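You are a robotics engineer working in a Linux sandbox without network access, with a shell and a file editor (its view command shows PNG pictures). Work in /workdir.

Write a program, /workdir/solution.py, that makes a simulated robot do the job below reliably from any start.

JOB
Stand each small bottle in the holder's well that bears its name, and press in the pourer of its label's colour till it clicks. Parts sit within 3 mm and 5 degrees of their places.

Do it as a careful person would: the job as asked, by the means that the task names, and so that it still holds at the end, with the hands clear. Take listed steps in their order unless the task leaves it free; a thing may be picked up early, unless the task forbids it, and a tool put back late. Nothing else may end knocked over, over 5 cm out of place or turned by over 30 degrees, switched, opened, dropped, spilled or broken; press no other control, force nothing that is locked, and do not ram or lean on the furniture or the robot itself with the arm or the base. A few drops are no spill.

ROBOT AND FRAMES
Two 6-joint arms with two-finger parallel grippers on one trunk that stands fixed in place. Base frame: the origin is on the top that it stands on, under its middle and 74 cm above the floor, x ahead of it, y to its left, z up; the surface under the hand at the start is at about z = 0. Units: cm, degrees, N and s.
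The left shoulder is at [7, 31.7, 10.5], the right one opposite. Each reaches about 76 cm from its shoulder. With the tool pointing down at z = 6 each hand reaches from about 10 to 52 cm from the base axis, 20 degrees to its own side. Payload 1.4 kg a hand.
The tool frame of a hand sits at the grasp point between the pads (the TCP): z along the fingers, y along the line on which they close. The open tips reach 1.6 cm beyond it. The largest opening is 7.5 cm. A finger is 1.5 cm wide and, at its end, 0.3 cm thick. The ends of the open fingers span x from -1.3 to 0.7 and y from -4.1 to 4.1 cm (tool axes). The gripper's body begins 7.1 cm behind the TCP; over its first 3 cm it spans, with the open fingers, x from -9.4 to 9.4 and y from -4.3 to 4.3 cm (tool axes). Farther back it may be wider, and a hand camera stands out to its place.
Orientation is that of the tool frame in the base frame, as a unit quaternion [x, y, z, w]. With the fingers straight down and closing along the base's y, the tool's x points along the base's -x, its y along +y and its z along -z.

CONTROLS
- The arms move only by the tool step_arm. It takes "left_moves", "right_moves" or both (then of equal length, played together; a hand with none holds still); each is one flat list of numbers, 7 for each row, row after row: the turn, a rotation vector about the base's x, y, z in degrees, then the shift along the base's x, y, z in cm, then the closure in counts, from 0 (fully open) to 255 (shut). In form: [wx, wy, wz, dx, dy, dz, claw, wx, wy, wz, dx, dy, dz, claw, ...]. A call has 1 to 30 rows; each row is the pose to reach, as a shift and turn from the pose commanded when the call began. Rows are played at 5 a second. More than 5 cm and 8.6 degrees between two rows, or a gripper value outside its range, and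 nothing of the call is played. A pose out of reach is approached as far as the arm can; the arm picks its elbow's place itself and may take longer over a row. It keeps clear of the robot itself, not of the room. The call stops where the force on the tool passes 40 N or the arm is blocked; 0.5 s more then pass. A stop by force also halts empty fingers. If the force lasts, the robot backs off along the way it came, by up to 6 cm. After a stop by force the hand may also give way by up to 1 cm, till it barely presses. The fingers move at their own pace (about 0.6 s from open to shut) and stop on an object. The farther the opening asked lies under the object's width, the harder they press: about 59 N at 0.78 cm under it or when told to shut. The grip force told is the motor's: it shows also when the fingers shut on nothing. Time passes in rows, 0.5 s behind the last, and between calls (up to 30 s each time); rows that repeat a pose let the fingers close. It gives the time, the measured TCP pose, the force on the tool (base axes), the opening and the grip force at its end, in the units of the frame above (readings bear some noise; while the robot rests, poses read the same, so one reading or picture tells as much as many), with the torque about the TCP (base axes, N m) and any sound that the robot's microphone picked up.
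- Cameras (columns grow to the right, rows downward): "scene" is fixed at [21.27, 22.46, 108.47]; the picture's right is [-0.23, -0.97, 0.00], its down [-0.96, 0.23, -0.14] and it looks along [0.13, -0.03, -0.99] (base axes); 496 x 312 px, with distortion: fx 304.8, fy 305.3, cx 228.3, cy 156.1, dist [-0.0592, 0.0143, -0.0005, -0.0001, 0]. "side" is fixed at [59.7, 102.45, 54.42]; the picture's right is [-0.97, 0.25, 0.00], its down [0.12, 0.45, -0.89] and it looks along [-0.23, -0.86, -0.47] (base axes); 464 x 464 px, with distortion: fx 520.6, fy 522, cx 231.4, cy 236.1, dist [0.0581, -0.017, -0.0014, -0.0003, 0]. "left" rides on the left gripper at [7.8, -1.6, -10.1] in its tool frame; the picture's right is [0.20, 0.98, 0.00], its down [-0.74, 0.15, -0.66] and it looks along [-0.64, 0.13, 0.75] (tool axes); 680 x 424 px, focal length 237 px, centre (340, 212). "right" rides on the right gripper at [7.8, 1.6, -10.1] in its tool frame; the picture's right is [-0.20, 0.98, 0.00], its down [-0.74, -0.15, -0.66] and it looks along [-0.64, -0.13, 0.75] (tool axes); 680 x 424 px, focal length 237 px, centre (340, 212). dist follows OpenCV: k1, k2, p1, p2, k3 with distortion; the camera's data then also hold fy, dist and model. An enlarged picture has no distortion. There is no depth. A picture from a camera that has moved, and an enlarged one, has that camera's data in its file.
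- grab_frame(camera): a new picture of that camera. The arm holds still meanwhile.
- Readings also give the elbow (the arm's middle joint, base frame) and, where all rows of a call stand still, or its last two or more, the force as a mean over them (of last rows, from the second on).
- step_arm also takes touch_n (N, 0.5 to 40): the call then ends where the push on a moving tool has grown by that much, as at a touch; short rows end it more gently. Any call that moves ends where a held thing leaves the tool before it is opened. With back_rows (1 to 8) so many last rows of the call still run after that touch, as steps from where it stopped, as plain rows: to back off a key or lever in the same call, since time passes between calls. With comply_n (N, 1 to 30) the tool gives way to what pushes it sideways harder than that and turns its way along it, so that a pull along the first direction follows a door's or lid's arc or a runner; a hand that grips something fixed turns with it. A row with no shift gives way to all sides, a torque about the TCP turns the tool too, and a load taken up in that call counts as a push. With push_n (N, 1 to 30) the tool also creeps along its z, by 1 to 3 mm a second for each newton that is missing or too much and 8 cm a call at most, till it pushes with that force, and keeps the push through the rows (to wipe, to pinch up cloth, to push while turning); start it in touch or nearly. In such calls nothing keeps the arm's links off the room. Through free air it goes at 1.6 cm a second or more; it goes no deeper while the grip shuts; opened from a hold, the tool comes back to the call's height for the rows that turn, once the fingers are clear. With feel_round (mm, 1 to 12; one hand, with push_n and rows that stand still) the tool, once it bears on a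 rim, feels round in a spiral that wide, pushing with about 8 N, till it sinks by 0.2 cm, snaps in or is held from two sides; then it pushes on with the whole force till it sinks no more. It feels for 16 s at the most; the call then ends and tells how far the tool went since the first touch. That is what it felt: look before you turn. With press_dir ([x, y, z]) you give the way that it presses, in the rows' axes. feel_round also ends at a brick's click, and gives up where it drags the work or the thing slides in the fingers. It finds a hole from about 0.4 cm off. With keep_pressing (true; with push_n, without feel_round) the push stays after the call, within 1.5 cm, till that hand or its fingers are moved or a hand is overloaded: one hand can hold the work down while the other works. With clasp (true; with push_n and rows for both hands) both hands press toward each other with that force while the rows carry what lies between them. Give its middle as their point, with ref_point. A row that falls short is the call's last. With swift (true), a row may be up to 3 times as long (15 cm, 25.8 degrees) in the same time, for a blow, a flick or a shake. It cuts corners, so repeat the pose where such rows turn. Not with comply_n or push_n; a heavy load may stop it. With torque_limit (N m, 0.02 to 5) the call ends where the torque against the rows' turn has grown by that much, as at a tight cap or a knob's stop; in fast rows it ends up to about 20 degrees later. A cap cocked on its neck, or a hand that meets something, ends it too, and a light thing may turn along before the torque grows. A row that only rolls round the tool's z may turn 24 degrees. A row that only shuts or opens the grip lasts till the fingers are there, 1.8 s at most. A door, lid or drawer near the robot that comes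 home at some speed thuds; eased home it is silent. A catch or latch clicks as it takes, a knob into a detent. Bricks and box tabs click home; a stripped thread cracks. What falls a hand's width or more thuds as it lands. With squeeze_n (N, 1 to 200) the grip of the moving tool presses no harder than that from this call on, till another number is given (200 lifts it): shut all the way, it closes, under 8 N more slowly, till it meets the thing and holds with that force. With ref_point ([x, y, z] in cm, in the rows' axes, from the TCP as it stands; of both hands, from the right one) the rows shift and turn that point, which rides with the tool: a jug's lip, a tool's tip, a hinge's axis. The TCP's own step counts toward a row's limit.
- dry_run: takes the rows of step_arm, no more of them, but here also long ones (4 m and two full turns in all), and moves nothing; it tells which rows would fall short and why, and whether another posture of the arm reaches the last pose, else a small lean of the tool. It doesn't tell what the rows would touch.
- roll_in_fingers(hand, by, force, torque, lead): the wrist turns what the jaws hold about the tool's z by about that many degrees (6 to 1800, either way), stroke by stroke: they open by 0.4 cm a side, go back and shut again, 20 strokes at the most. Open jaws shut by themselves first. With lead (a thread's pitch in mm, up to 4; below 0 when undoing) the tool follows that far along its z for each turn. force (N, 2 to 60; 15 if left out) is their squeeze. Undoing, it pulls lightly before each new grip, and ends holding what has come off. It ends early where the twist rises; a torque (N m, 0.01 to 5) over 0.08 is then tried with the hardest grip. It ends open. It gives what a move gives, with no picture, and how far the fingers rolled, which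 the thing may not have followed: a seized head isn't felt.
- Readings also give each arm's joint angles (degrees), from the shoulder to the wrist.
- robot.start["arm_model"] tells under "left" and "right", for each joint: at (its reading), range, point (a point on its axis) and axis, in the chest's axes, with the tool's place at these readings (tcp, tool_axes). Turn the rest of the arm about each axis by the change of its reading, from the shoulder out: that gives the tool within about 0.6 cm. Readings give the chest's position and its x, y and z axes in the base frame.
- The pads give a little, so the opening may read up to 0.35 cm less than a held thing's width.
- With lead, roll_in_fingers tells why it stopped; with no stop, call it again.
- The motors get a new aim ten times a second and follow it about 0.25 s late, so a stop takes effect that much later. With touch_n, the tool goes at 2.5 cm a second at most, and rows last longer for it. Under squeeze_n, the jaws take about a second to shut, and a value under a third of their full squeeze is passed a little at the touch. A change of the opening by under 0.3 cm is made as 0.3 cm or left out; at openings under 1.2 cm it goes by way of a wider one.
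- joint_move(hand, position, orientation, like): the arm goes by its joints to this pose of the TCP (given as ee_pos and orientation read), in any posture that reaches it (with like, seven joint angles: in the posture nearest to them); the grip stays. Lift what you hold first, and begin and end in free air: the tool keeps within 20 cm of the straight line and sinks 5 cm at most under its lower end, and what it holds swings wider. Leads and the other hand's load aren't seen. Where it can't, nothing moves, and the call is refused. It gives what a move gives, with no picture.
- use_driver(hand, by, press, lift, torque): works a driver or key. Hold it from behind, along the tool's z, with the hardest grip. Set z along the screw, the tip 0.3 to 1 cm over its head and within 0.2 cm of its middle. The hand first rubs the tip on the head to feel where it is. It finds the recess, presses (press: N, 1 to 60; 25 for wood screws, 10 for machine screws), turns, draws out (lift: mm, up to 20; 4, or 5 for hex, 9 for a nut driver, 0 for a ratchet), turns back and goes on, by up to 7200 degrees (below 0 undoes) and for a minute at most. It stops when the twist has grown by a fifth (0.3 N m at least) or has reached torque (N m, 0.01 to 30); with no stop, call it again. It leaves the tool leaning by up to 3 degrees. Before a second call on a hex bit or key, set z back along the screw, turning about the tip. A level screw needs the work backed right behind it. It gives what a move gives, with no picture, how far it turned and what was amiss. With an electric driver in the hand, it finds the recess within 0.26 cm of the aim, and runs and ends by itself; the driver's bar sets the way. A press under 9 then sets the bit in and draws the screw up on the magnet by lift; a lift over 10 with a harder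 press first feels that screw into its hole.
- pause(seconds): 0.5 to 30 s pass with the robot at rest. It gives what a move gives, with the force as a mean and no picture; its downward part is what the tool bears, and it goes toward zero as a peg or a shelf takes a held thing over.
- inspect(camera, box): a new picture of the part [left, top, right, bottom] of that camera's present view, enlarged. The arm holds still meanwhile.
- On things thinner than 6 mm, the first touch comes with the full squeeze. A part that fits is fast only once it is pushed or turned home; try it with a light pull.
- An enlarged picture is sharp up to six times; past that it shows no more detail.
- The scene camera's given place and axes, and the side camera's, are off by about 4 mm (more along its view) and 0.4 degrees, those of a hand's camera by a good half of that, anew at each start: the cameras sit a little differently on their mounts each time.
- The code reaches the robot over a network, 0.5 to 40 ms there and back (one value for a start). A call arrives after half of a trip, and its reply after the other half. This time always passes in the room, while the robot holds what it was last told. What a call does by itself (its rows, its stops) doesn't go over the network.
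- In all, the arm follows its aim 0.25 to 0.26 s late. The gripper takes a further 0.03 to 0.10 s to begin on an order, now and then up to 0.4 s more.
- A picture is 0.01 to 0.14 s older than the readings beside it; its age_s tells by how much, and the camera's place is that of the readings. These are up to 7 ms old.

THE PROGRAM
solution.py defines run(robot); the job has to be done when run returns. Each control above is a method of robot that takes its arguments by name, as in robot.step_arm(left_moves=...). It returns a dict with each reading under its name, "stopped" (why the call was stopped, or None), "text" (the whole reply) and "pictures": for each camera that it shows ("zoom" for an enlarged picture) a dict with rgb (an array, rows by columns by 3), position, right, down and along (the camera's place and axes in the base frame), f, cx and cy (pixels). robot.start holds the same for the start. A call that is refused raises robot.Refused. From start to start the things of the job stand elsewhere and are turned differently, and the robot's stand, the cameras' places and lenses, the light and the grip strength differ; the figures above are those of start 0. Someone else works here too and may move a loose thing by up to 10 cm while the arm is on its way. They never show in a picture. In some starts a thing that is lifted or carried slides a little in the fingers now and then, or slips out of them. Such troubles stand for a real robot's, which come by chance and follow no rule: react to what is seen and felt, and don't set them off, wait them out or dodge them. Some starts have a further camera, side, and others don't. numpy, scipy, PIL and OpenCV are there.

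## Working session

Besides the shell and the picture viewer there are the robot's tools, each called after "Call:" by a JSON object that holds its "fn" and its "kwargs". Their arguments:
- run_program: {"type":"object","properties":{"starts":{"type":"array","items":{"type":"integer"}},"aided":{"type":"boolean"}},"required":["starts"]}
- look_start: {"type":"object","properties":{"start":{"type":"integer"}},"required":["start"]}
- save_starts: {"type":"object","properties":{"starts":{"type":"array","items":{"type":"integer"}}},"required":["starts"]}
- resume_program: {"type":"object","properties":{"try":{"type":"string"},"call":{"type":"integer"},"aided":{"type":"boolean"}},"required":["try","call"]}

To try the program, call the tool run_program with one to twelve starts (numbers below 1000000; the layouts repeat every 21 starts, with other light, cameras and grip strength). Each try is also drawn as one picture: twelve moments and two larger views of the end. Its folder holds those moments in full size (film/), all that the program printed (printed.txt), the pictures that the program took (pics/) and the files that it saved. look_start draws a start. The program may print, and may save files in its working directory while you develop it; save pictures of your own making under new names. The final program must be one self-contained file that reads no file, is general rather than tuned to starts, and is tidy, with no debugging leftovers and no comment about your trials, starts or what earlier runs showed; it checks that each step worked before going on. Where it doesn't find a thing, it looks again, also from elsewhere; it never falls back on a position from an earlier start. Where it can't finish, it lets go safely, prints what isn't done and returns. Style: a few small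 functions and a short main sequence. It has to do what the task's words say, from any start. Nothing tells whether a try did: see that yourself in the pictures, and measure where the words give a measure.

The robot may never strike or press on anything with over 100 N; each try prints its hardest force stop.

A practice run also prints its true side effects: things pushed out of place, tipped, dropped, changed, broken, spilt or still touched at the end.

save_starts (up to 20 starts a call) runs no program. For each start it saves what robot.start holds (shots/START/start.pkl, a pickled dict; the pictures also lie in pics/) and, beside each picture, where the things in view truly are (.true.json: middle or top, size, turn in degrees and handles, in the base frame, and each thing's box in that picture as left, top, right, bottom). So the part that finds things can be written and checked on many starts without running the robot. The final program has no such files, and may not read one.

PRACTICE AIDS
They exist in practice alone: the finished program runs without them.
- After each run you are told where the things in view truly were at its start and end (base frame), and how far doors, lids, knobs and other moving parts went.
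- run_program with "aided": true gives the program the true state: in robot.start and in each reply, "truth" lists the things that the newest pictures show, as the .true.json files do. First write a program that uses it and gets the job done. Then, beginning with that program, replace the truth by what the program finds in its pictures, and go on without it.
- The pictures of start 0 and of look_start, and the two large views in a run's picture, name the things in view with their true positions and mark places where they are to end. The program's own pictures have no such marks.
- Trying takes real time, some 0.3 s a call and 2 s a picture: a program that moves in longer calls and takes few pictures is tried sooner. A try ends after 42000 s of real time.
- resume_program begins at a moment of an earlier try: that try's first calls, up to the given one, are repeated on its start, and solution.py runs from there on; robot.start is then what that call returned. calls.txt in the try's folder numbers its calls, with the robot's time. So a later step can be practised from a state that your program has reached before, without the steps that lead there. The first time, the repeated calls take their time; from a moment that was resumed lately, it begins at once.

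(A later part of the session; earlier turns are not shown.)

```bash
cd /workdir; cat src/a_geometry.py src/b_*.py src/c_*.py
```

```text
"""Stand four bottles in their named wells and press a pourer of the same colour into each.

Lengths are in cm and angles in degrees. A pose is a 4 x 4 matrix in the base frame.
"""
import itertools
from collections import Counter, namedtuple
from contextlib import suppress
from dataclasses import dataclass

import cv2
import numpy as np
from numpy.linalg import inv, norm
from scipy.optimize import least_squares
from scipy.sparse.csgraph import dijkstra
from scipy.spatial.transform import Rotation

COLOURS = ("blue", "orange", "green", "red")  # in the leaflet's order
WELLS = (-12.75, -4.25, 4.25, 12.75)
HOLDER_TOP, WELL_FLOOR, WELL_RADIUS = 3.4, 1.0, 2.8
BLOCK_TOP = 2.8
MOUTH = 11.8  # above the bottle's foot
CORK, COLLAR = 2.0, 2.75  # the cork's length and the collar's middle, from the cork's end
UP = np.array([0.0, 0.0, 1.0])
RANDOM = np.random.default_rng(0)


class Setback(Exception):
    """A step did not work out; it can be tried anew after another look."""


class NoWay(Setback):
    """A step cannot be begun as things stand; nothing has been touched."""


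# ---------------------------------------------------------------- geometry

def pose(place=(0, 0, 0), turn=(0, 0, 0)):
    """A pose from a place and a rotation vector or matrix."""
    T = np.eye(4)
    T[:3, 3] = place
    T[:3, :3] = turn if np.ndim(turn) == 2 else cv2.Rodrigues(np.radians(np.array(turn, float)))[0]
    return T


def apply(T, points):
    return np.asarray(points) @ np.swapaxes(T[..., :3, :3], -1, -2) + (T[:3, 3] if T.ndim == 2 else T[:, None, :3, 3])


def nudged(T, change):
    """T, shifted by change[:3] and turned about its own origin by change[3:]."""
    return pose(T[:3, 3] + change[:3], change[3:]) @ pose(turn=T[:3, :3])


def gap(A, B):
    """The change that takes pose A to pose B."""
    return np.r_[B[:3, 3] - A[:3, 3], Rotation.from_matrix(B[:3, :3] @ A[:3, :3].T).as_rotvec(degrees=True)]


def raised(T, height):
    return pose(height * UP) @ T


def aligned(T, goal):
    """The pose with goal's place and axis that is turned least from T."""
    return pose(goal[:3, 3], Rotation.align_vectors([goal[:3, 2]], [T[:3, 2]])[0].as_matrix() @ T[:3, :3])


def unit(v):
    return v / (norm(v, axis=-1, keepdims=True) + 1e-9)


def tilt(T):
    return np.degrees(np.arccos(np.clip(T[2, 2], -1, 1)))


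def ramp(x, low, high):
    return np.clip((x - low) / (high - low), 0, 1)


def ring(radius, z, x=0.0, corners=32):
    a = (np.arange(corners) + 0.5) * 2 * np.pi / corners
    return np.c_[x + radius * np.cos(a), radius * np.sin(a), np.full(corners, z)]


def cuboid(xs, ys, zs):
    return np.array(list(itertools.product(xs, ys, zs)), float)


# ---------------------------------------------------------------- things

@dataclass(eq=False)
class Thing:
    kind: str
    pose: np.ndarray
    colour: object = None  # for the holder, the colours of its four name labels
    votes: object = 0  # for a pourer, what speaks for each turn of its spout, in steps of 10 degrees

    def __str__(self):
        return f"{self.colour} {self.kind}"

    def middle(self):
        return apply(self.pose, MIDDLES.get(self.kind, 0) * UP)


SEAT = pose((MOUTH - CORK) * UP)  # of a pourer, in its bottle's frame
LYING = {"pourer": pose((-COLLAR, 0, 1.5), (0, 90, 0)), "bottle": pose((-4.7, 0, 2.72), (0, 90, 0))}
TABLE = Thing("level", pose())
CROWD = Thing("level", pose(MOUTH * UP))  # above it, nothing is in the way that has yet to be found


# A convex part of one shade. Its form is "solid", "hole" (the shade is round it), or one that is given by two
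# rings: "drum", or "band" if its ends are of another shade.
Patch = namedtuple("Patch", "corners shade form roughness", defaults=("solid", 0))


def outlines(thing):
    """The patches that a thing shows."""
    c = thing.colour
    if thing.kind == "bottle":
        return [Patch(np.r_[ring(2.73, 2.5), ring(2.73, 6.85)], c, "band"),
                Patch(np.r_[ring(1.28, 9.52), ring(1.28, 10.8)], c, "drum")]
    if thing.kind == "pourer":
        return [Patch(np.r_[ring(1.48, 2.04), ring(1.48, 3.46)], c, "drum", 0.05),
                Patch(np.r_[ring(0.58, 0.0), ring(0.615, 0.25), ring(0.615, CORK)], "dark")]
    if thing.kind == "block":
        return [Patch(cuboid((-10, 10), (-2.5, 2.5), (0, BLOCK_TOP)), "slate")]
    if thing.kind == "fingers":
        return [Patch(FINGER * [1, side, 1], "slate") for side in (-1, 1)]
    if thing.kind == "leaflet":
        return [Patch(np.array([[x, y, z] for x in (-21, 21) for y, z in ((0, 0.3), (15.1, 26.5))]), "paper")]
    patches = []
    for x, label, ends in zip(WELLS, c, ((-17.5, -8.5), (-8.5, 0), (0, 8.5), (8.5, 17.5))):
        patches += [Patch(cuboid((x - 3.6, x + 3.6), (-5.7, -3.6), [HOLDER_TOP]), label),
                    Patch(cuboid(ends, (-6, 4), [HOLDER_TOP]), "wood"),
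                    Patch(ring(WELL_RADIUS, HOLDER_TOP - 0.25, x), "wood", "hole")]
    return patches


def fallen(thing):
    return thing.kind == "bottle" and tilt(thing.pose) > 45


def moved(thing, change):
    """A thing's pose after a shift and a turn about its middle."""
    middle = pose(MIDDLES.get(thing.kind, 0) * UP)
    return nudged(thing.pose @ middle, change) @ inv(middle)


MIDDLES = {"pourer": COLLAR, "bottle": 6}
FINGER = np.array([(0.6, 3.76, 1.5), (0.6, 4, 1.45), (0.65, 4.41, -1), (-0.8, 3.76, 1.2), (-4.15, 3.76, -3.5)])
FINGER_SHADOWS = [np.array([(x, y, z) for z, back, thick in ends for x in (back, 0.75) for y in (-0.06, thick)])
                  for ends in (((1.65, -0.8, 0.35), (-1, -2.7, 0.75)), ((-1, -2.7, 0.75), (-6.4, -7, 2.6)))]
SPOUT = np.c_[[0, 0, 0.08, 0.22, 0.38, 0.55, 0.85, 1.12, 1.36], np.zeros(9), np.linspace(4.1, 7.7, 9)]
SPOUT_RADII = np.linspace(0.42, 0.26, 9)[:, None]
RESTS = (  # a pourer's collar height and tilt: on the table, in a well, on the block or holder, in a bottle
    (1.5, 90), (1.7, 118), (1.65, 66), (2.65, 68), (3.65, 0), (4.6, 90), (13.6, 0), (15, 0))
BALLS = {  # x, y, z, radius: stand-ins for a carried thing
    "bottle": np.array([[0, 0, 6.5, 2.9], [0, 0, 3, 2.9], [0, 0, 10.7, 1.5]]
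                       + [[*p, 0.8] for p in ring(2.0, 0.8, corners=8)]),
    "pourer": np.array([[0, 0, 0.7, 0.75], [0, 0, COLLAR, 1.5], [0, 0, 4.7, 0.6], [0.5, 0, 6.3, 0.6],
                        [1.3, 0, 7.6, 0.5]])}


def solid(local, middle, half):
    """Distance of points from a box (three half sizes) or an upright cylinder (radius, half height)."""
    d = np.abs(local - middle)
    if len(half) == 2:
        d = np.stack([np.hypot(d[..., 0], d[..., 1]), d[..., 2]], -1)
    d = d - half
    return norm(np.maximum(d, 0), axis=-1) + np.minimum(d.max(-1), 0)


def distance(thing, points):
    """Distance of points from a thing's surface."""
    p = apply(inv(thing.pose), points)
    if thing.kind == "bottle":
        return np.min([solid(p, (0, 0, 4.2), (2.75, 4.2)), solid(p, (0, 0, 8.6), (2.0, 0.4)),
                       solid(p, (0, 0, 10), (1.3, 1.8))], axis=0)
    if thing.kind == "pourer":
        return np.min([solid(p, (0, 0, 1), (0.77, 1)), solid(p, (0, 0, COLLAR), (1.5, 0.75))]
                      + [norm(p - point, axis=-1) - 0.45 for point in SPOUT[::2]], axis=0)
    if thing.kind == "block":
        return solid(p, (0, 0, 1.4), (10, 2.5, 1.4))
    if thing.kind == "leaflet":
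        return np.minimum(solid(apply(pose(turn=(30, 0, 0)), p), (0, 10, 15), (21.5, 10.3, 16)), 16 - p[..., 1])
    if thing.kind == "level":
        return p[..., 2]
    if thing.kind == "pole":
        return np.minimum(solid(p, (0, 0, 5), (4.8, 5)), solid(p, (-1.5, 0, 50), (3.5, 50)))
    if thing.kind == "arm":
        return solid(p, (18, 0, 25), (28, 7, 25))
    off_well = np.hypot(np.abs(np.abs(p[..., 0]) - 8.5) - 4.25, p[..., 1])
    hollow = np.minimum(WELL_RADIUS - off_well, p[..., 2] - WELL_FLOOR)
    return np.maximum(solid(p, (0, -1, 0), (17.5, 5, HOLDER_TOP)), hollow)


# ---------------------------------------------------------------- the arm

# Joints: swivel, shoulder, elbow, wrist pitch, wrist yaw, roll. At zero the forearm is level and the tool
# points down. For each: its axis and its place in the link before it.
JOINTS = ((2, (0, 0, 0)), (1, (2, 0, 0)), (1, (0, 0, 26.4)), (1, (24.5, 0, 6)), (0, (0, 0, -7.4)), (2, (0, 0, 0)))
TOOL = pose((-4.4, 0, -16.63), (0, 180, 0))
LOWEST, HIGHEST = np.array([-146, -70, -68, -160, -86, -116]), np.array([146, 110, 75, -4, 86, 116])
SWEEP = np.array([0.6, 0.6, 0.5, 0.35, 0.3, 0.2])  # cm that the hand goes for each degree of a joint
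SOFTNESS = 32.8 / np.array([80, 80, 80, 10, 10, 10])  # degrees of yield for each N cm of work per degree
PROBES = np.r_[np.zeros((1, 6)), np.eye(6)]  # each joint turned by a degree
FULL_OPENING = 7.5


def link_poses(base, q):
    """Poses of the six links and the tool, for one set of joint angles or many."""
    q, T, poses = np.radians(q), base, []
    for (axis, place), angle in zip(JOINTS, q.T):
        step = np.tile(pose(place), q.shape[:-1] + (1, 1))
        i, j = (axis + 1) % 3, (axis + 2) % 3
        step[..., i, i] = step[..., j, j] = np.cos(angle)
        step[..., j, i], step[..., i, j] = np.sin(angle), -np.sin(angle)
        T = T @ step
        poses.append(T)
    return poses + [T @ TOOL]


def joint_angles(base, tool):
    """Joint angles for one tool pose or many; nan where it is too far."""
    W = inv(base) @ tool @ inv(TOOL)
    x, y, z = W[..., :3, 3].T
    swivel = np.arctan2(y, x)
    c, s = np.cos(swivel)[..., None], np.sin(swivel)[..., None]
    ahead, across = c * W[..., 0, :3] + s * W[..., 1, :3], c * W[..., 1, :3] - s * W[..., 0, :3]
    pitch = np.arctan2(ahead[..., 2], W[..., 2, 2])
    r, h = np.hypot(x, y) - 2 + 7.4 * np.sin(pitch), z + 7.4 * np.cos(pitch)
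    upper, fore, span = 26.4, np.hypot(24.5, 6), np.hypot(r, h)
    with np.errstate(invalid="ignore"):
        shoulder = np.arctan2(r, h) - np.arccos((upper ** 2 + span ** 2 - fore ** 2) / (2 * upper * span))
        elbow = np.arccos((span ** 2 - upper ** 2 - fore ** 2) / (2 * upper * fore)) - np.arctan2(24.5, 6)
    return np.degrees(np.stack([swivel, shoulder, elbow, pitch - shoulder - elbow,
                                -np.arcsin(np.clip(across[..., 2], -1, 1)),
                                np.arctan2(across[..., 0], across[..., 1])], -1))


def slack(q):
    """Degrees that are left to the nearest end of a joint's range."""
    return np.nan_to_num(np.minimum(q - LOWEST, HIGHEST - q).min(-1), nan=-99)


def hand_balls(opening, lens):
    """Balls (x, y, z, radius) that fill the hand, with more to spare the farther they are from the tips."""
    balls = [(x, side * (opening / 2 + r), z, r) for side in (-1, 1) for z, r, xs in (
        (1.45, 0.15, (-0.55, 0.55)), (0.3, 0.28, (-1.7, -0.6, 0.45)), (-1.2, 0.48, (-3, -1.4, 0.25)),
        (-3, 0.72, (-4.4, -2.2, 0)), (-5, 1.0, (-6.2, -3.2, -0.3)), (-6.4, 1.15, (-8.3, -5.7, -3, -0.4))) for x in xs]
    balls += [(*p, 1.5) for p in cuboid((-8, -5.5, -3, -0.5), (-3, 0, 3), [-8.4])]
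    balls += [(-4.4, 0, z, 3.1) for z in (-11.5, -14.5, -17)]
    balls += [(x, lens[1, 3] * x / 8, -11.3, r) for x, r in ((1.5, 0.8), (4, 0.8), (6.5, 0.8), (8.8, 1.6))]
    balls = np.array(balls)
    balls[:, 3] += 0.08 * (1.45 - balls[:, 2])
    return balls


LINK_BALLS = [np.array([(0, 0, -7, 5.5), (1, 0, 0, 5.5)]), np.array([(0, 0, z, 4.2) for z in (6, 11, 16, 21, 26)]),
              np.array([(x, 0, 6, 4.2) for x in (3, 8, 13, 18, 24)]), np.array([(4, 0, -3, 4.0), (6.8, 0, -7.4, 5.0)])]


class Arm:
    """One arm, with what is known of its errors. Its joint angles are those that the motors read."""

    def __init__(self, robot, hand):
        self.robot, self.hand, self.side = robot, hand, 1 if hand == "right" else -1
        start = robot.start
        self.base = pose(np.array(start["chest position"]) + [*start["arm_model"][hand]["point"][0][:2], 0])
        self.errors = np.zeros(15)  # of the joints' zeros, of the base's place and of the hand's pose
        self.drift = np.eye(4)  # what the last look has shown beyond these
        self.lag = np.outer([-1, 1], [0.25, 0.8, 0.8, 0.6, 0.65, 0.7])  # aim less reading, falling and rising
        self.claw, self.load, self.burden = 0, None, 0.0
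        self.clicks = []  # where the hand was at each click
        self.read(start)
        self.aim = self.q.copy()
        self.lens = inv(self.tool()) @ View(start["pictures"][hand]).pose

    def read(self, reply):
        a = reply[self.hand + "_joint angles"]
        q = np.array([self.side * a[0], a[1], a[3] - 90, a[4] - 90, self.side * (90 - a[5]), -self.side * a[6]])
        places = link_poses(self.base, q + PROBES)[-1][:, :3, 3]
        self.q = q + (reply[self.hand + "_ee_pos"] - places[0]) @ np.linalg.pinv(places[1:] - places[0])
        self.opening = reply[self.hand + "_opening"]
        self.force = np.array(reply.get(self.hand + "_mean force", reply[self.hand + "_contact_force"]))
        self.reply = reply
        if any(sound in str(reply.get("heard")) for sound in ("snap", "click")):
            self.clicks.append(self.tool()[:3, 3])

    def tool(self, q=None):
        """Where the tool truly is, or would be at the joint angles q."""
        e = self.errors
        q = self.q if q is None else q
        return link_poses(pose(e[6:9]) @ self.base, q + e[:6])[-1] @ pose(e[9:12], e[12:]) @ self.drift

    def solve(self, tool):
        e = self.errors
        return joint_angles(pose(e[6:9]) @ self.base, tool @ inv(pose(e[9:12], e[12:]) @ self.drift)) - e[:6]

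    def rooms(self, qs, things, opening, load=None):
        """For each set of joint angles: the room in the joints' ranges, round the hand, and to each thing."""
        fit = slack(qs) > -3
        rooms = np.full((len(qs), len(things) + 2), -9.0)
        if fit.any():
            links = link_poses(pose(self.errors[6:9]) @ self.base, qs[fit] + self.errors[:6])
            tool, balls = self.tool(qs[fit]), hand_balls(opening, self.lens)
            if load:
                balls = np.r_[balls, np.c_[apply(load.pose, BALLS[load.kind][:, :3]), BALLS[load.kind][:, 3]]]
            groups = [*zip(links, LINK_BALLS), (tool, balls)]
            points = np.hstack([apply(T, group[:, :3]) for T, group in groups])
            radii = np.concatenate([group[:, 3] for _, group in groups])
            own, hand = slice(0, 7), slice(-len(balls), None)
            apart = norm(points[:, hand, None] - points[:, None, own], axis=-1) - radii[own]
            rooms[fit] = np.transpose([slack(qs[fit]) + 2, (apart.min(2) - radii[hand]).min(1)]
                                      + [(distance(thing, points[:, 4:]) - radii[4:]).min(1) for thing in things])
        return rooms

    def clearance(self, qs, things, opening):
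        return self.rooms(qs, things, opening).min(1)

    def give(self, q):
        """How far each joint yields to what bears down on the tool."""
        heights = link_poses(self.base, q + PROBES)[-1][:, 2, 3]
        return self.burden * (heights[0] - heights[1:]) * SOFTNESS

    def play(self, aims):
        """Send one row for each set of joint angles."""
        for first in range(0, len(aims), 30):
            batch = np.array(aims[first:first + 30])
            origin = link_poses(self.base, self.aim)[-1]
            rows = [[*g[3:], *g[:3], self.claw] for g in (gap(origin, T) for T in link_poses(self.base, batch)[-1])]
            try:
                self.read(self.robot.step_arm(**{self.hand + "_moves": np.ravel(rows).tolist()}))
            except self.robot.Refused as refusal:
                raise Setback(f"a move was refused: {refusal}") from None
            self.aim = batch[-1]
            if self.reply["stopped"]:
                self.aim = self.q.copy()
                raise Setback(f"the arm was stopped: {self.reply['stopped']}")
            if "out of reach" in self.reply["text"]:
                self.aim = self.q.copy()
                with suppress(self.robot.Refused):  # the rows that follow start from a pose that must be known
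                    self.read(self.robot.joint_move(hand=self.hand, position=self.reply[self.hand + "_ee_pos"],
                                                    orientation=self.reply[self.hand + "_orientation"]))
                raise Setback("a move fell short")

    def admits(self, tool):
        """Whether the robot's own guard lets the hand come this near its body, with a little to spare."""
        inward = (self.base - tool)[:3, 3] * [1, 1, 0]
        if norm(inward) > 26 and norm(tool[:2, 3]) > 22:
            return True
        change = gap(*link_poses(self.base, np.array([self.aim, self.solve(pose(0.6 * unit(inward)) @ tool)]))[-1])
        row = [*change[3:], *change[:3], self.claw]
        return "no clear posture" not in self.robot.dry_run(**{self.hand + "_moves": row})["text"]

    def follow(self, path, speed):
        """Go through the joint angles of a path at up to speed cm a row, leading each joint by its friction."""
        path = np.vstack([self.q, path])
        lead, aims = np.clip(self.aim - self.q + self.give(self.q), *self.lag), [self.aim]
        for before, q in zip(path, path[1:]):
            lead = np.where(q - before > 0.01, self.lag[1], np.where(q - before < -0.01, self.lag[0], lead))
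            aims += steps(aims[-1], q + lead - self.give(q))
        aims = np.clip(aims, LOWEST - 2, HIGHEST + 2)
        tools = link_poses(self.base, aims)[-1]
        lengths = [max(norm(g[:3]) / speed, norm(g[3:]) / (2 * speed), 1e-6) for g in map(gap, tools, tools[1:])]
        done = np.r_[0, np.cumsum(lengths)]
        pace = np.minimum(1, 0.4 * np.minimum(np.arange(1, done[-1] + 3), np.arange(1, done[-1] + 3)[::-1]))
        marks = np.cumsum(pace) * done[-1] / pace.sum()
        self.play(list(np.array([np.interp(marks, done, joint) for joint in aims.T]).T) + [aims[-1]])
        self.learn(path[-1] - path[max(len(path) - 4, 0)], 0.6)

    def learn(self, change, rate):
        """Note how far the joints that have just made a change trail their aims."""
        way = (change > 0).astype(int)
        trail = np.clip(self.aim - self.q + self.give(self.q), -2, 2)
        news = rate * (np.abs(change) > 0.05) * (trail - self.lag[way, range(6)])
        self.lag += np.where(way == [[0], [1]], news, -0.5 * news)

    def held(self, q=None):
        """The pose of the load, or of the tool if there is none."""
        return self.tool(q) @ self.load.pose if self.load else self.tool(q)

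    def settle(self, goal, within=0.1, tries=6, learning=0.6):
        """Bring the load or the tool to a pose close by. Each joint that moves adds scatter, so few are used."""
        choices = np.array(list(itertools.product((0, 1), repeat=6)))[:, None]
        for _ in range(tries):
            misses = np.array([gap(T, goal) for T in self.held(self.q + PROBES)]) * [1, 1, 0.6, 0.05, 0.05, 0.02]
            slopes = (misses[0] - misses[1:]).T * choices
            changes = np.linalg.pinv(slopes, 0.003) @ misses[0]
            left = misses[0] - (slopes @ changes[..., None])[..., 0]
            best = ((left ** 2).sum(1) + 0.025 * (slopes ** 2).sum((1, 2)) + 2e-4 * (changes ** 2).sum(1)).argmin()
            if norm(misses[0]) < within or not best:
                break
            change = changes[best]
            aim = self.q + change + np.where(change < 0, *self.lag) - self.give(self.q)
            aim = np.where(choices[best, 0], aim, self.aim)
            self.play(steps(self.aim, aim, 6) + [aim])
            self.learn(change, learning)

    def glide(self, tool, speed=1.5):
        """Move the tool along a straight line, as far as the arm reaches."""
        path = self.solve(line(self.tool(), tool))[1:]
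        within = np.logical_and.accumulate(slack(path) > -3)
        if within.any():
            self.follow(path[within], speed)

    def bear(self, q, force):
        """Stay at the joint angles q and press straight down with a force."""
        self.burden = -force
        aim = q + self.lag.mean(0) - self.give(q)
        self.play(steps(self.aim, aim) + [aim] * 2)

    def grip(self, opening):
        self.claw = round(255 * (1 - opening / FULL_OPENING))
        self.play([self.aim] * 5)


def steps(start, goal, least=1):
    """Joint angles up to 2 degrees apart that lead to goal."""
    if np.isnan(goal).any():
        raise Setback("a pose is out of reach")
    return list(np.linspace(start, goal, int(np.abs(goal - start).max() / 2) + least + 1)[1:])


def line(A, B):
    """Poses about 1 cm apart from A to B."""
    change = gap(A, B)
    count = int(max(norm(change[:3]), norm(change[3:]) / 4)) + 2
    return np.array([nudged(A, share * change) for share in np.linspace(0, 1, count)])


def route(nodes, tolls, scale, joints_of, rooms_of):
    """The cheapest free path from the first node to the second, by way of the others, as joint angles."""
    rooms = rooms_of(joints_of(nodes))
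    keep = (rooms.min(1) > 2) | (np.arange(len(nodes)) < 2)
    nodes, tolls, rooms = nodes[keep], tolls[keep], np.minimum(rooms[keep] - 0.3, 1.5)
    lengths = norm((nodes[:, None] - nodes) * scale, axis=-1) + 3
    cost, paths = lengths * (1 + tolls[:, None] + tolls), {}
    while True:
        before = dijkstra(cost, indices=0, return_predecessors=True)[1]
        if before[1] < 0 or len(paths) > 2000:
            raise Setback("no free way was found")
        stops = [1]
        while stops[0]:
            stops.insert(0, before[stops[0]])
        legs = list(zip(stops, stops[1:]))
        for a, b in legs:
            if (a, b) not in paths:
                gone = np.linspace(0, lengths[a, b], int(lengths[a, b] / 1.5) + 2)[:, None]
                qs = paths[a, b] = joints_of(nodes[a] + gone / gone[-1] * (nodes[b] - nodes[a]))
                needed = np.minimum(1.5, np.minimum(rooms[a] + gone / 8, rooms[b] + gone[::-1] / 8))
                if slack(qs).min() < -3 or (rooms_of(qs) < needed).any() or np.abs(np.diff(qs, axis=0)).max() > 30:
                    cost[a, b] = cost[b, a] = 0
                    cost[[a, b]] *= 1.1  # other ways by these two are likely to be barred as well
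        if all(cost[leg] for leg in legs):
            return np.vstack([paths[leg][1:] for leg in legs])


def travel(arm, goal, things):
    """Go to the joint angles goal: with an empty hand rather over things, with a load low and more slowly."""
    nodes = arm.q + np.clip(RANDOM.uniform(-0.3, 1.3, (500, 1)), 0, 1) * (goal - arm.q)
    nodes += RANDOM.normal([0, -32, -8, -36, 0, 0], [16, 24, 24, 32, 26, 26], (500, 6)) * RANDOM.random((500, 1))
    nodes = np.vstack([arm.q, goal, nodes])
    tolls = ramp(arm.tool(nodes)[:, 2, 3], *((8, 40) if arm.load else (16, 8)))
    path = route(nodes, tolls, SWEEP, lambda qs: qs, lambda qs: arm.rooms(qs, things, arm.opening, arm.load))
    arm.follow(path, 2.5 if arm.load else 3.5)
    arm.drift = np.eye(4)


def carry(arm, goal, things):
    """Take an upright bottle to the tool pose goal, without tipping it and as low as the way allows."""
    def polar(tool):
        foot = (tool @ arm.load.pose)[:3, 3]
        heading = heading_of(arm, foot)
        swing = (np.degrees(np.arctan2(-tool[0, 1], tool[1, 1])) - heading + 180) % 360 - 180
        return np.array([heading, norm((foot - arm.base[:3, 3])[:2]), foot[2], swing])

    def frame(node):
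        return pose([*arm.base[:2, 3], 0], node[0] * UP) @ pose((node[1], 0, node[2]), node[3] * UP)

    def joints_of(nodes):
        return arm.solve(np.array([frame(node) for node in nodes]) @ inv(frame(end)) @ goal)

    starts, end = polar(arm.tool()) - np.outer(range(5), (0, 1, 0, 0)), polar(goal)
    start = starts[(slack(joints_of(starts)) > -3).argmax()]  # righting the bottle may call for a shorter reach
    nodes = start + RANDOM.random((600, 1)) * (end - start) + RANDOM.normal(0, [15, 11, 0, 15], (600, 4))
    nodes[:, 2] = 3.5 + 16 * RANDOM.random(600) ** 2
    sagged = Thing("bottle", arm.load.pose @ pose(-1.5 * UP))  # leaves room for it to slide in the fingers
    arm.follow(route(np.vstack([start, end, nodes]), np.zeros(602), [0.65, 1, 2, 0.3], joints_of,
                     lambda qs: arm.rooms(qs, things, arm.opening, sagged)), 2.5)
    arm.drift = np.eye(4)


def heading_of(arm, point):
    x, y = (point - arm.base[:3, 3])[:2]
    return np.degrees(np.arctan2(y, x))
```

```bash
cd /workdir; cat src/d_*.py src/e_*.py
```

```text
# ---------------------------------------------------------------- seeing

HUES = {  # hue, its tolerance, and the saturations between which the shade comes in
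    "blue": (221, 25, 0.2, 0.4), "green": (115, 38, 0.15, 0.35), "red": (358, 9, 0.35, 0.55),
    "orange": (23, 7, 0.42, 0.68), "wood": (37, 11, 0.15, 0.3)}
GRAZING = np.sin(np.radians(22))  # a face that is seen at less than this mirrors the room
STANDING, FLAT, PROPPED = 0.5, 0.4, 0.2  # weights for the ways in which a bottle can rest


def likeness(rgb, shade):
    """How well each pixel shows a shade, from 0 to 1."""
    (red, green, blue), (h, s, v) = cv2.split(rgb), cv2.split(cv2.cvtColor(rgb, cv2.COLOR_RGB2HSV))
    if shade == "dark":
        return ramp(v, 0.55, 0.15) * ramp(s * v, 0.12, 0.05)
    if shade == "warm":
        return 2 * np.minimum(red, green) - blue
    if shade == "slate":
        return ramp((red - blue) / (red + blue + 0.15), 0.14, 0.02) * ramp(v, 0.65, 0.42) * ramp(s * v, 0.2, 0.12)
    if shade == "paper":
        return ramp(v, 0.4, 0.75) * ramp(s, 0.4, 0.25)
    hue, width, pale, full = HUES[shade]
    like = ramp(np.abs((h - hue + 180) % 360 - 180), width + 7, width) * ramp(s, pale, full) * ramp(v, 0.04, 0.1)
    return like * np.minimum(1.6 * v, 1 + v / 2) if shade == "wood" else like


class View:
    """A picture with its camera."""

    def __init__(self, picture):
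        self.rgb = picture["rgb"]
        self.size = np.array(self.rgb.shape[1::-1])
        axes = np.array([picture["right"], picture["down"], picture["along"]]).T
        self.pose = pose(picture["position"], Rotation.from_matrix(axes).as_matrix())
        self.f = np.array([picture["f"], picture.get("fy", picture["f"])])
        self.centre = np.array([picture["cx"], picture["cy"]]) - 0.5
        self.bend = picture.get("dist", (0, 0))
        self.blurred, self.clear = {}, np.ones(self.rgb.shape[:2], np.uint8)

    def pixels(self, local):
        """Pixels of points that are given in the camera's frame."""
        xy = local[..., :2] / np.maximum(local[..., 2:], 0.01)
        r2 = np.minimum((xy ** 2).sum(-1, keepdims=True), 2)
        return self.centre + self.f * xy * (1 + self.bend[0] * r2 + self.bend[1] * r2 ** 2)

    def project(self, points):
        return self.pixels(apply(inv(self.pose), points))

    def cover(self, corners):
        """Leave out what a convex part hides."""
        cv2.fillConvexPoly(self.clear, cv2.convexHull(np.int32(self.project(corners))), 0)

    def holds(self, uv, margin=0):
        within = np.clip(uv, margin, self.size - 1 - margin)
        return (within == uv).all(-1) & (self.clear[np.int32(within[..., 1]), np.int32(within[..., 0])] > 0)

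    def sample(self, uv, blur):
        if blur not in self.blurred:
            self.blurred[blur] = np.uint16(256 * cv2.GaussianBlur(np.float32(self.rgb), (0, 0), blur))
        return cv2.remap(self.blurred[blur], uv.astype(np.float32), None, cv2.INTER_LINEAR,
                         borderMode=cv2.BORDER_REPLICATE) / np.float32(256 * 255)

    def tint(self, points, shade):
        uv = self.project(points)
        return likeness(self.sample(uv, 1.0), shade) * self.holds(uv)


def borders(corners, uv, form):
    """The two ends of each piece of a patch's outline, and a pixel on its inner side."""
    if form in ("solid", "hole"):
        a = cv2.convexHull(uv.astype(np.float32), returnPoints=False).ravel()
        return a, np.roll(a, -1), (uv[a] + np.sign((form == "solid") - 0.5) * (uv.mean(0) - uv[a]))
    rings = np.arange(len(corners)).reshape(2, -1)
    middles, pieces = corners[rings].mean(1), []
    facets = (corners[rings[0]] + corners[np.roll(rings[0], -1)]) / 2
    front = ((facets - middles[0]) * facets).sum(1) < 0
    for end, other in ((0, 1), (1, 0)):
        if form == "drum" and unit(middles[other] - middles[end]) @ unit(middles[end]) > GRAZING:
            shown, inside = ~front, uv[rings[end]].mean(0) + 0 * uv[rings[end]]
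        else:
            shown, inside = front, uv[rings[other]]
        pieces.append((rings[end, shown], np.roll(rings[end], -1)[shown], inside[shown]))
    sides = front != np.roll(front, 1)
    pieces.append((*rings[:, sides], uv.mean(0) + 0 * uv[rings[0, sides]]))
    return map(np.concatenate, zip(*pieces))


def find_edges(view, corners, reach, shade, form, roughness):
    """Seek a patch's edge within reach cm of its outline; corners are in the camera's frame.

    Gives a function from the corners to the edge's misses, and a weight for each miss.
    """
    uv = view.pixels(corners)
    if corners[:, 2].min() < 1 or (uv.max(0) < 0).any() or (uv.min(0) > view.size).any():
        return None
    a, b, inside = borders(corners, uv, form)
    lengths = norm(uv[b] - uv[a], axis=1) + 1e-6
    marks = np.arange(2, lengths.sum(), max(4, lengths.sum() / 120))
    k = np.searchsorted(np.cumsum(lengths), marks)
    back = ((np.cumsum(lengths)[k] - marks) / lengths[k])[:, None]
    spots = uv[a[k]] * back + uv[b[k]] * (1 - back)
    k, back, spots = (values[view.holds(spots, 4)] for values in (k, back, spots))
    if not len(k):
        return None
    a, b = a[k], b[k]
    outward = unit(uv[b] - uv[a])[:, ::-1] * [1, -1]
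    outward *= np.sign((outward * (uv[a] - inside[k])).sum(1, keepdims=True))
    span = reach * view.f[0] / corners[:, 2].mean()
    step = max(1, round(span / 10))
    half = max(2, int(span / step))
    across = spots[:, None] + step * np.arange(-half - 3, half + 4)[:, None] * outward[:, None]
    rgb, shown = view.sample(across, 0.7 * step), view.holds(across)
    like = likeness(rgb, shade)
    contrast = norm(rgb[:, 4:-2] - rgb[:, 2:-4], axis=2) / (norm(rgb[:, 3:-3], axis=2) + 0.15)
    score = contrast * np.clip((like[:, :-6] + like[:, 1:-5] - like[:, 5:-1] - like[:, 6:]) / 2, 0, 1)
    score *= shown[:, 1:-5] & shown[:, 5:-1]
    best = np.clip((score * np.exp(-0.7 * np.linspace(-1, 1, 2 * half + 1) ** 2)).argmax(1), 1, 2 * half - 1)
    low, peak, high = (contrast[range(len(best)), best + i] for i in (-1, 0, 1))
    shift = best - half + np.clip((high - low) / np.maximum(4 * peak - 2 * low - 2 * high, 1e-6), -1, 1)
    found, scatter = (spots * outward).sum(1) + step * shift, max(0.6, span / 6, span * roughness / reach)

    def misses(moved):
        uv = view.pixels(moved)
        return (((uv[a] * back + uv[b] * (1 - back)) * outward).sum(1) - found) / scatter

    return misses, ramp(score[range(len(best)), best], 0.01, 0.05)


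def fit_outlines(views, things, arrange, spread, reaches, start=0):
    """Fit unknowns x, expected within spread of zero, to the things' outlines in the views, from x = start on.

    arrange(x) gives the cameras' poses and the things' poses. Returns x, its covariance and, for each view
    and thing, the share of each patch's outline that was seen where it belongs.
    """
    spread = np.array(spread, float)
    patches = [outlines(thing) for thing in things]
    keys = [(v, t, p) for v in range(len(views)) for t in range(len(things)) for p in range(len(patches[t]))]

    def corners(x, wanted):
        cameras, poses = arrange(x)
        seen_from = [[inv(C) @ T for T in poses] for C in cameras]
        return [apply(seen_from[v][t], patches[t][p].corners) for v, t, p in wanted]

    x, firmness = start + np.zeros(len(spread)), np.diag(spread ** -2)
    shares = [np.zeros((len(views), len(p))) for p in patches]
    for reach in reaches:
        edges = {(v, t, p): find_edges(views[v], c, reach, *patches[t][p][1:])
                 for (v, t, p), c in zip(keys, corners(x, keys))}
        edges = {key: edge for key, edge in edges.items() if edge}
        if not edges:
            return x, inv(firmness), shares
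        tried = np.array([np.concatenate([misses(c) for (misses, _), c in zip(edges.values(), corners(x + d, edges))])
                          for d in np.r_[np.zeros((1, len(x))), 1e-3 * np.eye(len(x))]])
        miss, slope = tried[0], (tried[1:] - tried[0]).T / 1e-3
        trust, step = np.concatenate([weight for _, weight in edges.values()]), np.zeros(len(x))
        for width in (6, 4, 3, 2, 1.5, 1.5):
            weight = 0.25 * trust / (1 + ((miss + slope @ step) / width) ** 2) ** 2
            firmness = slope.T @ (slope * weight[:, None]) + np.diag(spread ** -2)
            step = -np.linalg.solve(firmness, slope.T @ (weight * miss) + x / spread ** 2)
        x = x + step
    hits = np.split(trust * (np.abs(miss + slope @ step) < 2.5), np.cumsum([len(w) for _, w in edges.values()]))
    for (v, t, p), hit in zip(edges, hits):
        shares[t][v, p] = hit.sum() / max(len(hit), 12)
    return x, inv(firmness), shares


def narrowing(reach, last):
    return np.r_[reach, np.geomspace(reach, last, 6), last]


def locate(views, thing, spread, reach, last=0.15):
    """Fit one thing's pose, with the cameras where they are; gives the shares of its outlines seen."""
    x, _, shares = fit_outlines(views, [thing], lambda x: ([v.pose for v in views], [moved(thing, x)]),
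                                spread, narrowing(reach, last))
    thing.pose = moved(thing, x)
    return shares[0]


GRID = np.stack(np.meshgrid(np.arange(-20, 100.0), np.arange(-90, 90.0), [0.0], indexing="ij"), -1)[:, :, 0]


def scan(views, probes, yaws):
    """The pose on the table at which probes (x, y, z, shade, weight) score best."""
    maps = {(z, shade): sum(view.tint(GRID + z * UP, shade) for view in views)
            for z, shade in {probe[2:4] for probe in probes}}
    best = (-np.inf, None)
    for yaw in yaws:
        turn = pose(turn=yaw * UP)
        score = sum(weight * np.roll(maps[z, shade], -np.rint(apply(turn, (x, y, 0))[:2]).astype(int), (0, 1))
                    for x, y, z, shade, weight in probes)
        if score.max() > best[0]:
            best = (score.max(), pose(GRID.reshape(-1, 3)[score.argmax()]) @ turn)
    return best[1]


def match(views, corners, shade, poses, lid=None):
    """For each pose, how well the views show a patch's shade inside its outline, but for a lid, and not round it."""
    ways, score = ring(1, 0, corners=12)[:, :2], np.zeros(len(poses))
    for view in views:
        seen = inv(view.pose) @ poses
        middle = apply(seen, [corners.mean(0)])[:, 0]
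        shown = np.flatnonzero(view.holds(view.pixels(middle)) & (middle[:, 2] > 5))
        if len(shown):
            uv = view.pixels(apply(seen[shown], corners))
            rim = np.take_along_axis(uv, (ways @ uv.transpose(0, 2, 1)).argmax(2)[..., None], 1)
            inner = np.hstack([rim + share * (uv.mean(1, keepdims=True) - rim) for share in (0.15, 0.35, 0.6)])
            outer = rim + ways * 0.5 * view.f[0] / middle[shown, 2, None, None]
            bare = np.ones(inner.shape[:2])
            if lid is not None:
                bare = (inner @ ways.T > (view.pixels(apply(seen[shown], lid)) @ ways.T).max(1)[:, None]).any(2)
            inside = likeness(view.sample(inner, 0.7), shade) * view.holds(inner)
            inside = (inside * bare).sum(1) / np.maximum(bare.sum(1), 12)
            score[shown] += np.maximum(inside - likeness(view.sample(outer, 0.7), shade).mean(1), 0) ** 2
    return score


def spout_match(views, poses):
    """For each pose of a pourer, along how many cm of its spout the views show an edge on both sides."""
    score = 0
    for view in views:
        local = apply(inv(view.pose) @ poses, SPOUT)
        uv, scale = view.pixels(local), view.f[0] / np.maximum(local[..., 2:], 5)
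        along, step, edges = np.gradient(uv, axis=1), max(1, round(0.12 * scale.mean())), []
        for across in (unit(along)[..., ::-1] * [side, -side] for side in (-1, 1)):
            inner, outer = (view.sample(uv + across * (SPOUT_RADII * scale + d), 0.7 * step) for d in (-step, step))
            edges.append(ramp(norm(inner - outer, axis=-1) / (norm(inner + outer, axis=-1) / 2 + 0.15), 0, 0.15))
        score += ((np.min(edges, 0) - 0.4) * view.holds(uv) * norm(along / scale, axis=-1)).sum(1)
    return score


def shifted(T, shifts):
    poses = np.tile(T, (len(shifts), 1, 1))
    poses[:, :3, 3] += shifts
    return poses


def turn_spout(views, pourer):
    """Turn a pourer about its axis till its bent spout lies where these and earlier views show it."""
    poses = pourer.pose @ np.array([pose(turn=spin * UP) for spin in range(0, 360, 10)])
    votes = pourer.votes + spout_match(views, poses)
    best = np.where(apply(poses, SPOUT)[:, -1, 2] > 0.35, votes, -np.inf).argmax()
    pourer.pose, pourer.votes = poses[best], np.roll(votes, -best)


def likely_places(views, corners, shade, points, count, lid=None):
    """The few points, well apart, about which a patch is seen best."""
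    if len(points):
        points = points[np.max([view.tint(points[None] + corners.mean(0), shade)[0] for view in views], 0) > 0.15]
    score = match(views, corners, shade, shifted(pose(), points), lid)
    while count and score.max(initial=0) > 0.05:
        best, count = points[score.argmax()], count - 1
        score[norm(points - best, axis=1) < 3] = 0
        near = best + cuboid(*[np.linspace(-0.75, 0.75, 7)] * 2, [0])
        yield near[match(views, corners, shade, shifted(pose(), near), lid).argmax()]


def ball(radius):
    return radius * np.r_[ring(1, 0, corners=8), ring(0.7, 0.7, corners=8), ring(0.7, -0.7, corners=8)]


def room_at(points, others):
    return np.min([distance(other, points) for other in others], 0)


def best_leans(views, colour, poses, count, apart):
    """The few poses of a bottle that the views match best, with their axes so many degrees apart."""
    score = sum(match(views, patch.corners[::2], colour, poses) for patch in outlines(Thing("bottle", pose(), colour)))
    for _ in range(count):
        best = poses[score.argmax()]
        score[np.abs(poses[:, :3, 2] @ best[:3, 2]) > np.cos(np.radians(apart))] = 0
        yield best


def bottle_poses(views, colour, places, others):
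    """Likely poses of a bottle that stands, lies, or is propped on another thing; each with a spread and a weight."""
    label = outlines(Thing("bottle", pose(), colour))[0].corners[::2]
    free, aloft = places[room_at(places + 3.3 * UP, others) > 1.9], np.vstack([places + z * UP for z in (4.5, 6, 7.5)])
    for place in likely_places(views, label, colour, free, 3, label[len(label) // 2:]):
        in_well = min(distance(other, place + UP * 2) for other in others if other.kind == "holder") < 2
        yield pose(place + in_well * WELL_FLOOR * UP), (1, 1, 0.01, 0.01, 0.01, 0.01), STANDING
    for points, leans, spread, weight in (
            (free + LYING["bottle"][2, 3] * UP, [90], (1, 1, 0.3, 3, 3, 6), FLAT),
            (aloft[np.abs(room_at(aloft, others) - 3.5) < 1.5], range(0, 121, 15), (1, 1, 1, 6, 6, 6), PROPPED)):
        for point in likely_places(views, ball(2.6), colour, points, 3):
            poses = np.array([pose(point, yaw * UP) @ pose(turn=(0, lean, 0)) @ pose(-height * UP)
                              for lean in leans for yaw in range(0, 360, 8) for height in (3, 4.7, 6.4)])
            for best in best_leans(views, colour, poses, 2, 32):
                yield best, spread, weight
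                yield best @ pose(2 * label.mean(0), (180, 0, 0)), spread, weight


def fit_bottle(views, colour, start, spread):
    """A bottle, fitted to the views from the pose start on, and how well its label and neck band are seen."""
    bottle = Thing("bottle", start, colour)
    label, neck = locate(views, bottle, spread, 1 + spread[2] / 2, 0.3).T
    return bottle, label @ (label + neck)


def spot_bottle(views, colour, places, others):
    """The bottle of this colour that the views show best at one of the places, and how sure that is."""
    found, solids = [(None, 0)], [TABLE] + [other for other in others if other.kind != "leaflet"]
    for start, spread, weight in bottle_poses(views, colour, places, others):
        bottle, sureness = fit_bottle(views, colour, start, spread)
        if room_at(apply(bottle.pose, np.outer((3, 6.5), UP)), solids).min() > 1.7:
            found.append((bottle, sureness * (PROPPED if fallen(bottle) and bottle.middle()[2] > 3.7 else weight)))
    return max(found, key=lambda pair: pair[1])


def spot_held(views, colour, tool, held):
    """The same for a bottle that may have slid and swung between the fingers from where it was held."""
    poses = tool @ np.array([pose(turn=(0, swing, 0)) @ held @ pose(-slide * UP)
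                             for swing in range(-60, 61, 6) for slide in np.arange(-2, 6, 0.4)])
    return max((fit_bottle(views, colour, start, (0.3, 0.3, 0.3, 3, 3, 3))
                for start in best_leans(views, colour, poses, 3, 11)), key=lambda pair: pair[1])


def pourer_match(views, colour, poses):
    collar, cork = (patch.corners[::3] for patch in outlines(Thing("pourer", pose(), colour)))
    return match(views, collar, colour, poses) + match(views, cork, "dark", poses) + 0.1 * spout_match(views, poses)


def spot_pourer(views, colour, places, others):
    """The same for a pourer, in any of the ways in which it can rest among the others."""
    found = [(None, 0)]
    collar = outlines(Thing("pourer", pose(), colour))[0].corners[::3]
    for height, lean in RESTS:
        points = places + height * UP
        room = room_at(points, others)
        points = points[(room > 0.3) & (room < (np.inf if height < 2 else 3))]
        for point in likely_places(views, ball(1.3), colour, points, 2):
            poses = np.array([pose(point, yaw * UP) @ pose(turn=(0, lean, 0)) @ pose(-COLLAR * UP, spin * UP)
                              for yaw in range(0, 360, 12 if lean else 360) for spin in range(0, 360, 60)])
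            pourer = Thing("pourer", poses[pourer_match(views, colour, poses).argmax()], colour)
            shares = locate(views, pourer, (0.5, 0.5, 0.1, 1, 1, 6), 0.6, 0.2)
            turn_spout(views, pourer)
            filled = [match([view], collar, colour, pourer.pose[None])[0] for view in views]
            found.append((pourer, (shares[:, 0] ** 2 * (0.7 + 0.6 * shares[:, 1])) @ filled))
    return max(found, key=lambda pair: pair[1])


def spot_block(views, *_):
    """The same for the black block with its row of holes."""
    probes = [(x, y, BLOCK_TOP, "slate", 1) for x in (-9, -5, 0, 5, 9) for y in (-2, 0, 2)]
    probes += [(x, y, BLOCK_TOP, "slate", -1) for x in (-9, -5, 0, 5, 9) for y in (-4, 4)]
    probes += [(x, y, BLOCK_TOP, "slate", -1) for x in (-11.5, 11.5) for y in (-1, 1)]
    block = Thing("block", scan(views, probes, range(0, 180, 4)))
    return block, (locate(views, block, (2, 2, 0.01, 0.01, 0.01, 8), 1.5, 0.3)[:, 0] ** 2).sum()


SPOTTERS = {"bottle": spot_bottle, "pourer": spot_pourer, "block": spot_block}


# ---------------------------------------------------------------- looking

def box_round(view, point, radius):
    """The box in a whole picture that holds a ball, moved in from the picture's borders."""
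    local = apply(inv(view.pose), point)
    half = np.clip(radius * view.f[0] * norm(local) / local[2] ** 2 / view.size[1], 1 / 12, 0.49) * view.size
    middle = np.clip(view.pixels(local), half, view.size - half)
    return [int(b) for b in (*(middle - half), *(middle + half))]


def hand_views(arm, *balls):
    """The hand camera's whole picture, and an enlarged one of each ball (point, radius)."""
    views = [View(arm.robot.grab_frame(camera=arm.hand)["pictures"][arm.hand])]
    views[0].pose = arm.tool() @ arm.lens
    for point, radius in balls:
        box = box_round(views[0], point, radius)
        views.append(View(arm.robot.inspect(camera=arm.hand, box=box)["pictures"]["zoom"]))
        views[-1].pose = views[0].pose
    return views


def look(arm, views, spreads, hand_spread, reach, last=0.1, heights=(0,)):
    """Correct the hand's pose, and those of things, by the hand camera's views.

    spreads tells for each thing how far it may be off (None: not at all); for the load, in the tool's axes.
    The fit is begun with the hand higher by each of the heights, and the best one counts.
    Gives the shares of each thing's outlines that were seen, and the covariance of the hand's pose.
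    """
    things, tool = list(spreads), arm.tool()
    loose = [thing for thing in things if spreads[thing] is not None]

    def changed(x):
        changes = dict(zip(loose, x[6:].reshape(-1, 6)))
        return {thing: moved(thing, changes[thing]) if thing in changes else thing.pose for thing in things}

    def arrange(x):
        hand = nudged(tool, x[:6])
        return [hand @ arm.lens] * len(views), [hand @ T if t is arm.load else T for t, T in changed(x).items()]

    spread = np.concatenate([np.repeat(hand_spread, 3)] + [spreads[thing] for thing in loose])
    fits = [fit_outlines(views, things, arrange, spread, narrowing(reach, last), start)
            for start in np.outer(heights, np.arange(len(spread)) == 2)]
    x, covariance, shares = max(fits, key=lambda fit: sum(map(np.sum, fit[2])))
    for thing, T in changed(x).items():
        thing.pose = T
    arm.drift = arm.drift @ inv(tool) @ nudged(tool, x[:6])
    for view in views:
        view.pose = arm.tool() @ arm.lens
    return dict(zip(things, shares)), covariance[:6, :6]


def leaning(place, heading, lean, roll=0, sideways=0):
    """A tool pose whose fingers point down, swung toward a heading by lean."""
    return (pose(place, heading * UP) @ pose(turn=(0, -lean, 0)) @ pose(turn=(sideways, 0, 0))
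            @ pose(turn=roll * UP) @ pose(turn=(0, 180, 0)))


def lookout(arm, heading, reach=16, height=24, lean=24, roll=0, sideways=0):
    """Joint angles that hold the hand above everything on the table."""
    place = apply(pose([*arm.base[:2, 3], 0], heading * UP), (reach, 0, height))
    return arm.solve(leaning(place, heading, lean, roll, sideways))


def read_names(views, place):
    """The names on a holder, well by well. A name has the same colour there as on its bottle's label."""
    spots = apply(place, [cuboid(x + np.arange(-3, 4), np.arange(-6, -3, 0.5), [HOLDER_TOP]) for x in WELLS])
    tints = {colour: sum(view.tint(spots, colour) for view in views).mean(1) for colour in COLOURS}
    return max(itertools.permutations(COLOURS), key=lambda order: np.trace([tints[colour] for colour in order]))


def find_holder(views):
    ribs = (-16.5, -8.5, 0, 8.5, 16.5)
    probes = [(x, y, HOLDER_TOP, "warm", 1) for x in ribs for y in (-2, 0.5, 3)]
    probes += [(x, y, HOLDER_TOP, "warm", -1.1) for x in ribs for y in (-8, 6)]
    probes += [(x, 0, HOLDER_TOP, "warm", -1) for x in WELLS]
    probes += [(x + dx, -4.65, HOLDER_TOP, colour, 0.3) for x in WELLS for colour in COLOURS for dx in (-3, 0, 3)]
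    place = scan(views, probes, range(-180, 1, 3))
    return Thing("holder", place, read_names(views, place))


def find_leaflet(views, holder):
    heights = [(15.1 * share, 26.5 * share) for share in (0.06, 0.3, 0.6)]
    probes = [(x, y, z, "paper", 1) for x in (-19.5, -10, 0, 10, 19.5) for y, z in heights]
    probes += [(x, y, z, "paper", -1.5) for x in (-22.5, 22.5) for y, z in heights]
    probes += [(x, -1.5, 0, "paper", -2) for x in (-19.5, -10, 0, 10, 19.5)]
    facing = np.degrees(np.arctan2(holder.pose[1, 0], holder.pose[0, 0]))
    leaflet = Thing("leaflet", scan(views, probes, facing + np.arange(-45, 46, 3)))
    locate(views, leaflet, (2, 2, 0.3, 0.3, 0.3, 4), 2, 0.4)
    return leaflet


def fit_errors(arm, views, sightings):
    """Fit the camera's place on the hand to the fingers in its views, and the arm's errors to its sightings."""
    lens = arm.lens
    x = fit_outlines(views, [Thing("fingers", pose())], lambda x: ([nudged(lens, x)] * len(views), [pose()]),
                     [0.25] * 6, narrowing(0.7, 0.12))[0]
    arm.lens, arm.drift = nudged(lens, x * [1, 1, 1, 0, 0, 0]), np.eye(4)
    spread = np.repeat([2.5, 2.5, 0.8, 0.12, 0.3], 3)

    def misses(x):
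        arm.errors = x * spread
        return np.concatenate([x] + [firmness @ gap(arm.tool(q), view.pose @ inv(arm.lens))
                                     for q, view, firmness in sightings])

    arm.errors = least_squares(misses, np.zeros(15), loss="soft_l1", f_scale=3).x * spread


def calibrate(arm, holder, things):
    """Look at the holder from several postures, for its names and the arm's errors; gives the views that showed it."""
    middle = holder.pose[:3, 3]
    heading, reach = heading_of(arm, middle), norm((middle - arm.base[:3, 3])[:2])
    views, sightings, names = [], [], np.zeros(len(WELLS))
    for turn, nearer, lean, roll, sideways in ((0, 12, 24, 0, 0), (20, 4, 25, -80, 0), (15, 8, 30, -30, -30),
                                               (0, 14, 50, 0, 0), (-15, 8, 30, 30, 30), (-20, 4, 25, 80, 0)):
        goal = lookout(arm, heading + turn, max(reach - nearer, 18), 22, lean, roll, sideways)
        if arm.clearance(goal[None], things, FULL_OPENING)[0] > 1.5:
            travel(arm, goal, things)
            views += hand_views(arm)
            look(arm, views[-1:], {holder: None}, (1.5, 4), 3, 0.5)
            holder.colour = read_names(views, holder.pose)
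            shares, covariance = look(arm, views[-1:], {holder: None}, (1.5, 4), 0.6, 0.2)
            if shares[holder].sum() > 5:
                firmness = np.linalg.cholesky(inv(covariance + np.diag(np.repeat([0.05, 0.15], 3) ** 2))).T
                sightings.append((arm.q, views[-1], firmness))
                names = np.maximum(names, shares[holder][0, ::3])
            fit_errors(arm, views, sightings)
    if len(sightings) < 3 or (names > 0.4).sum() < 3:
        raise Setback("the hand camera does not show the holder with its names")
    return [view for _, view, _ in sightings]
```

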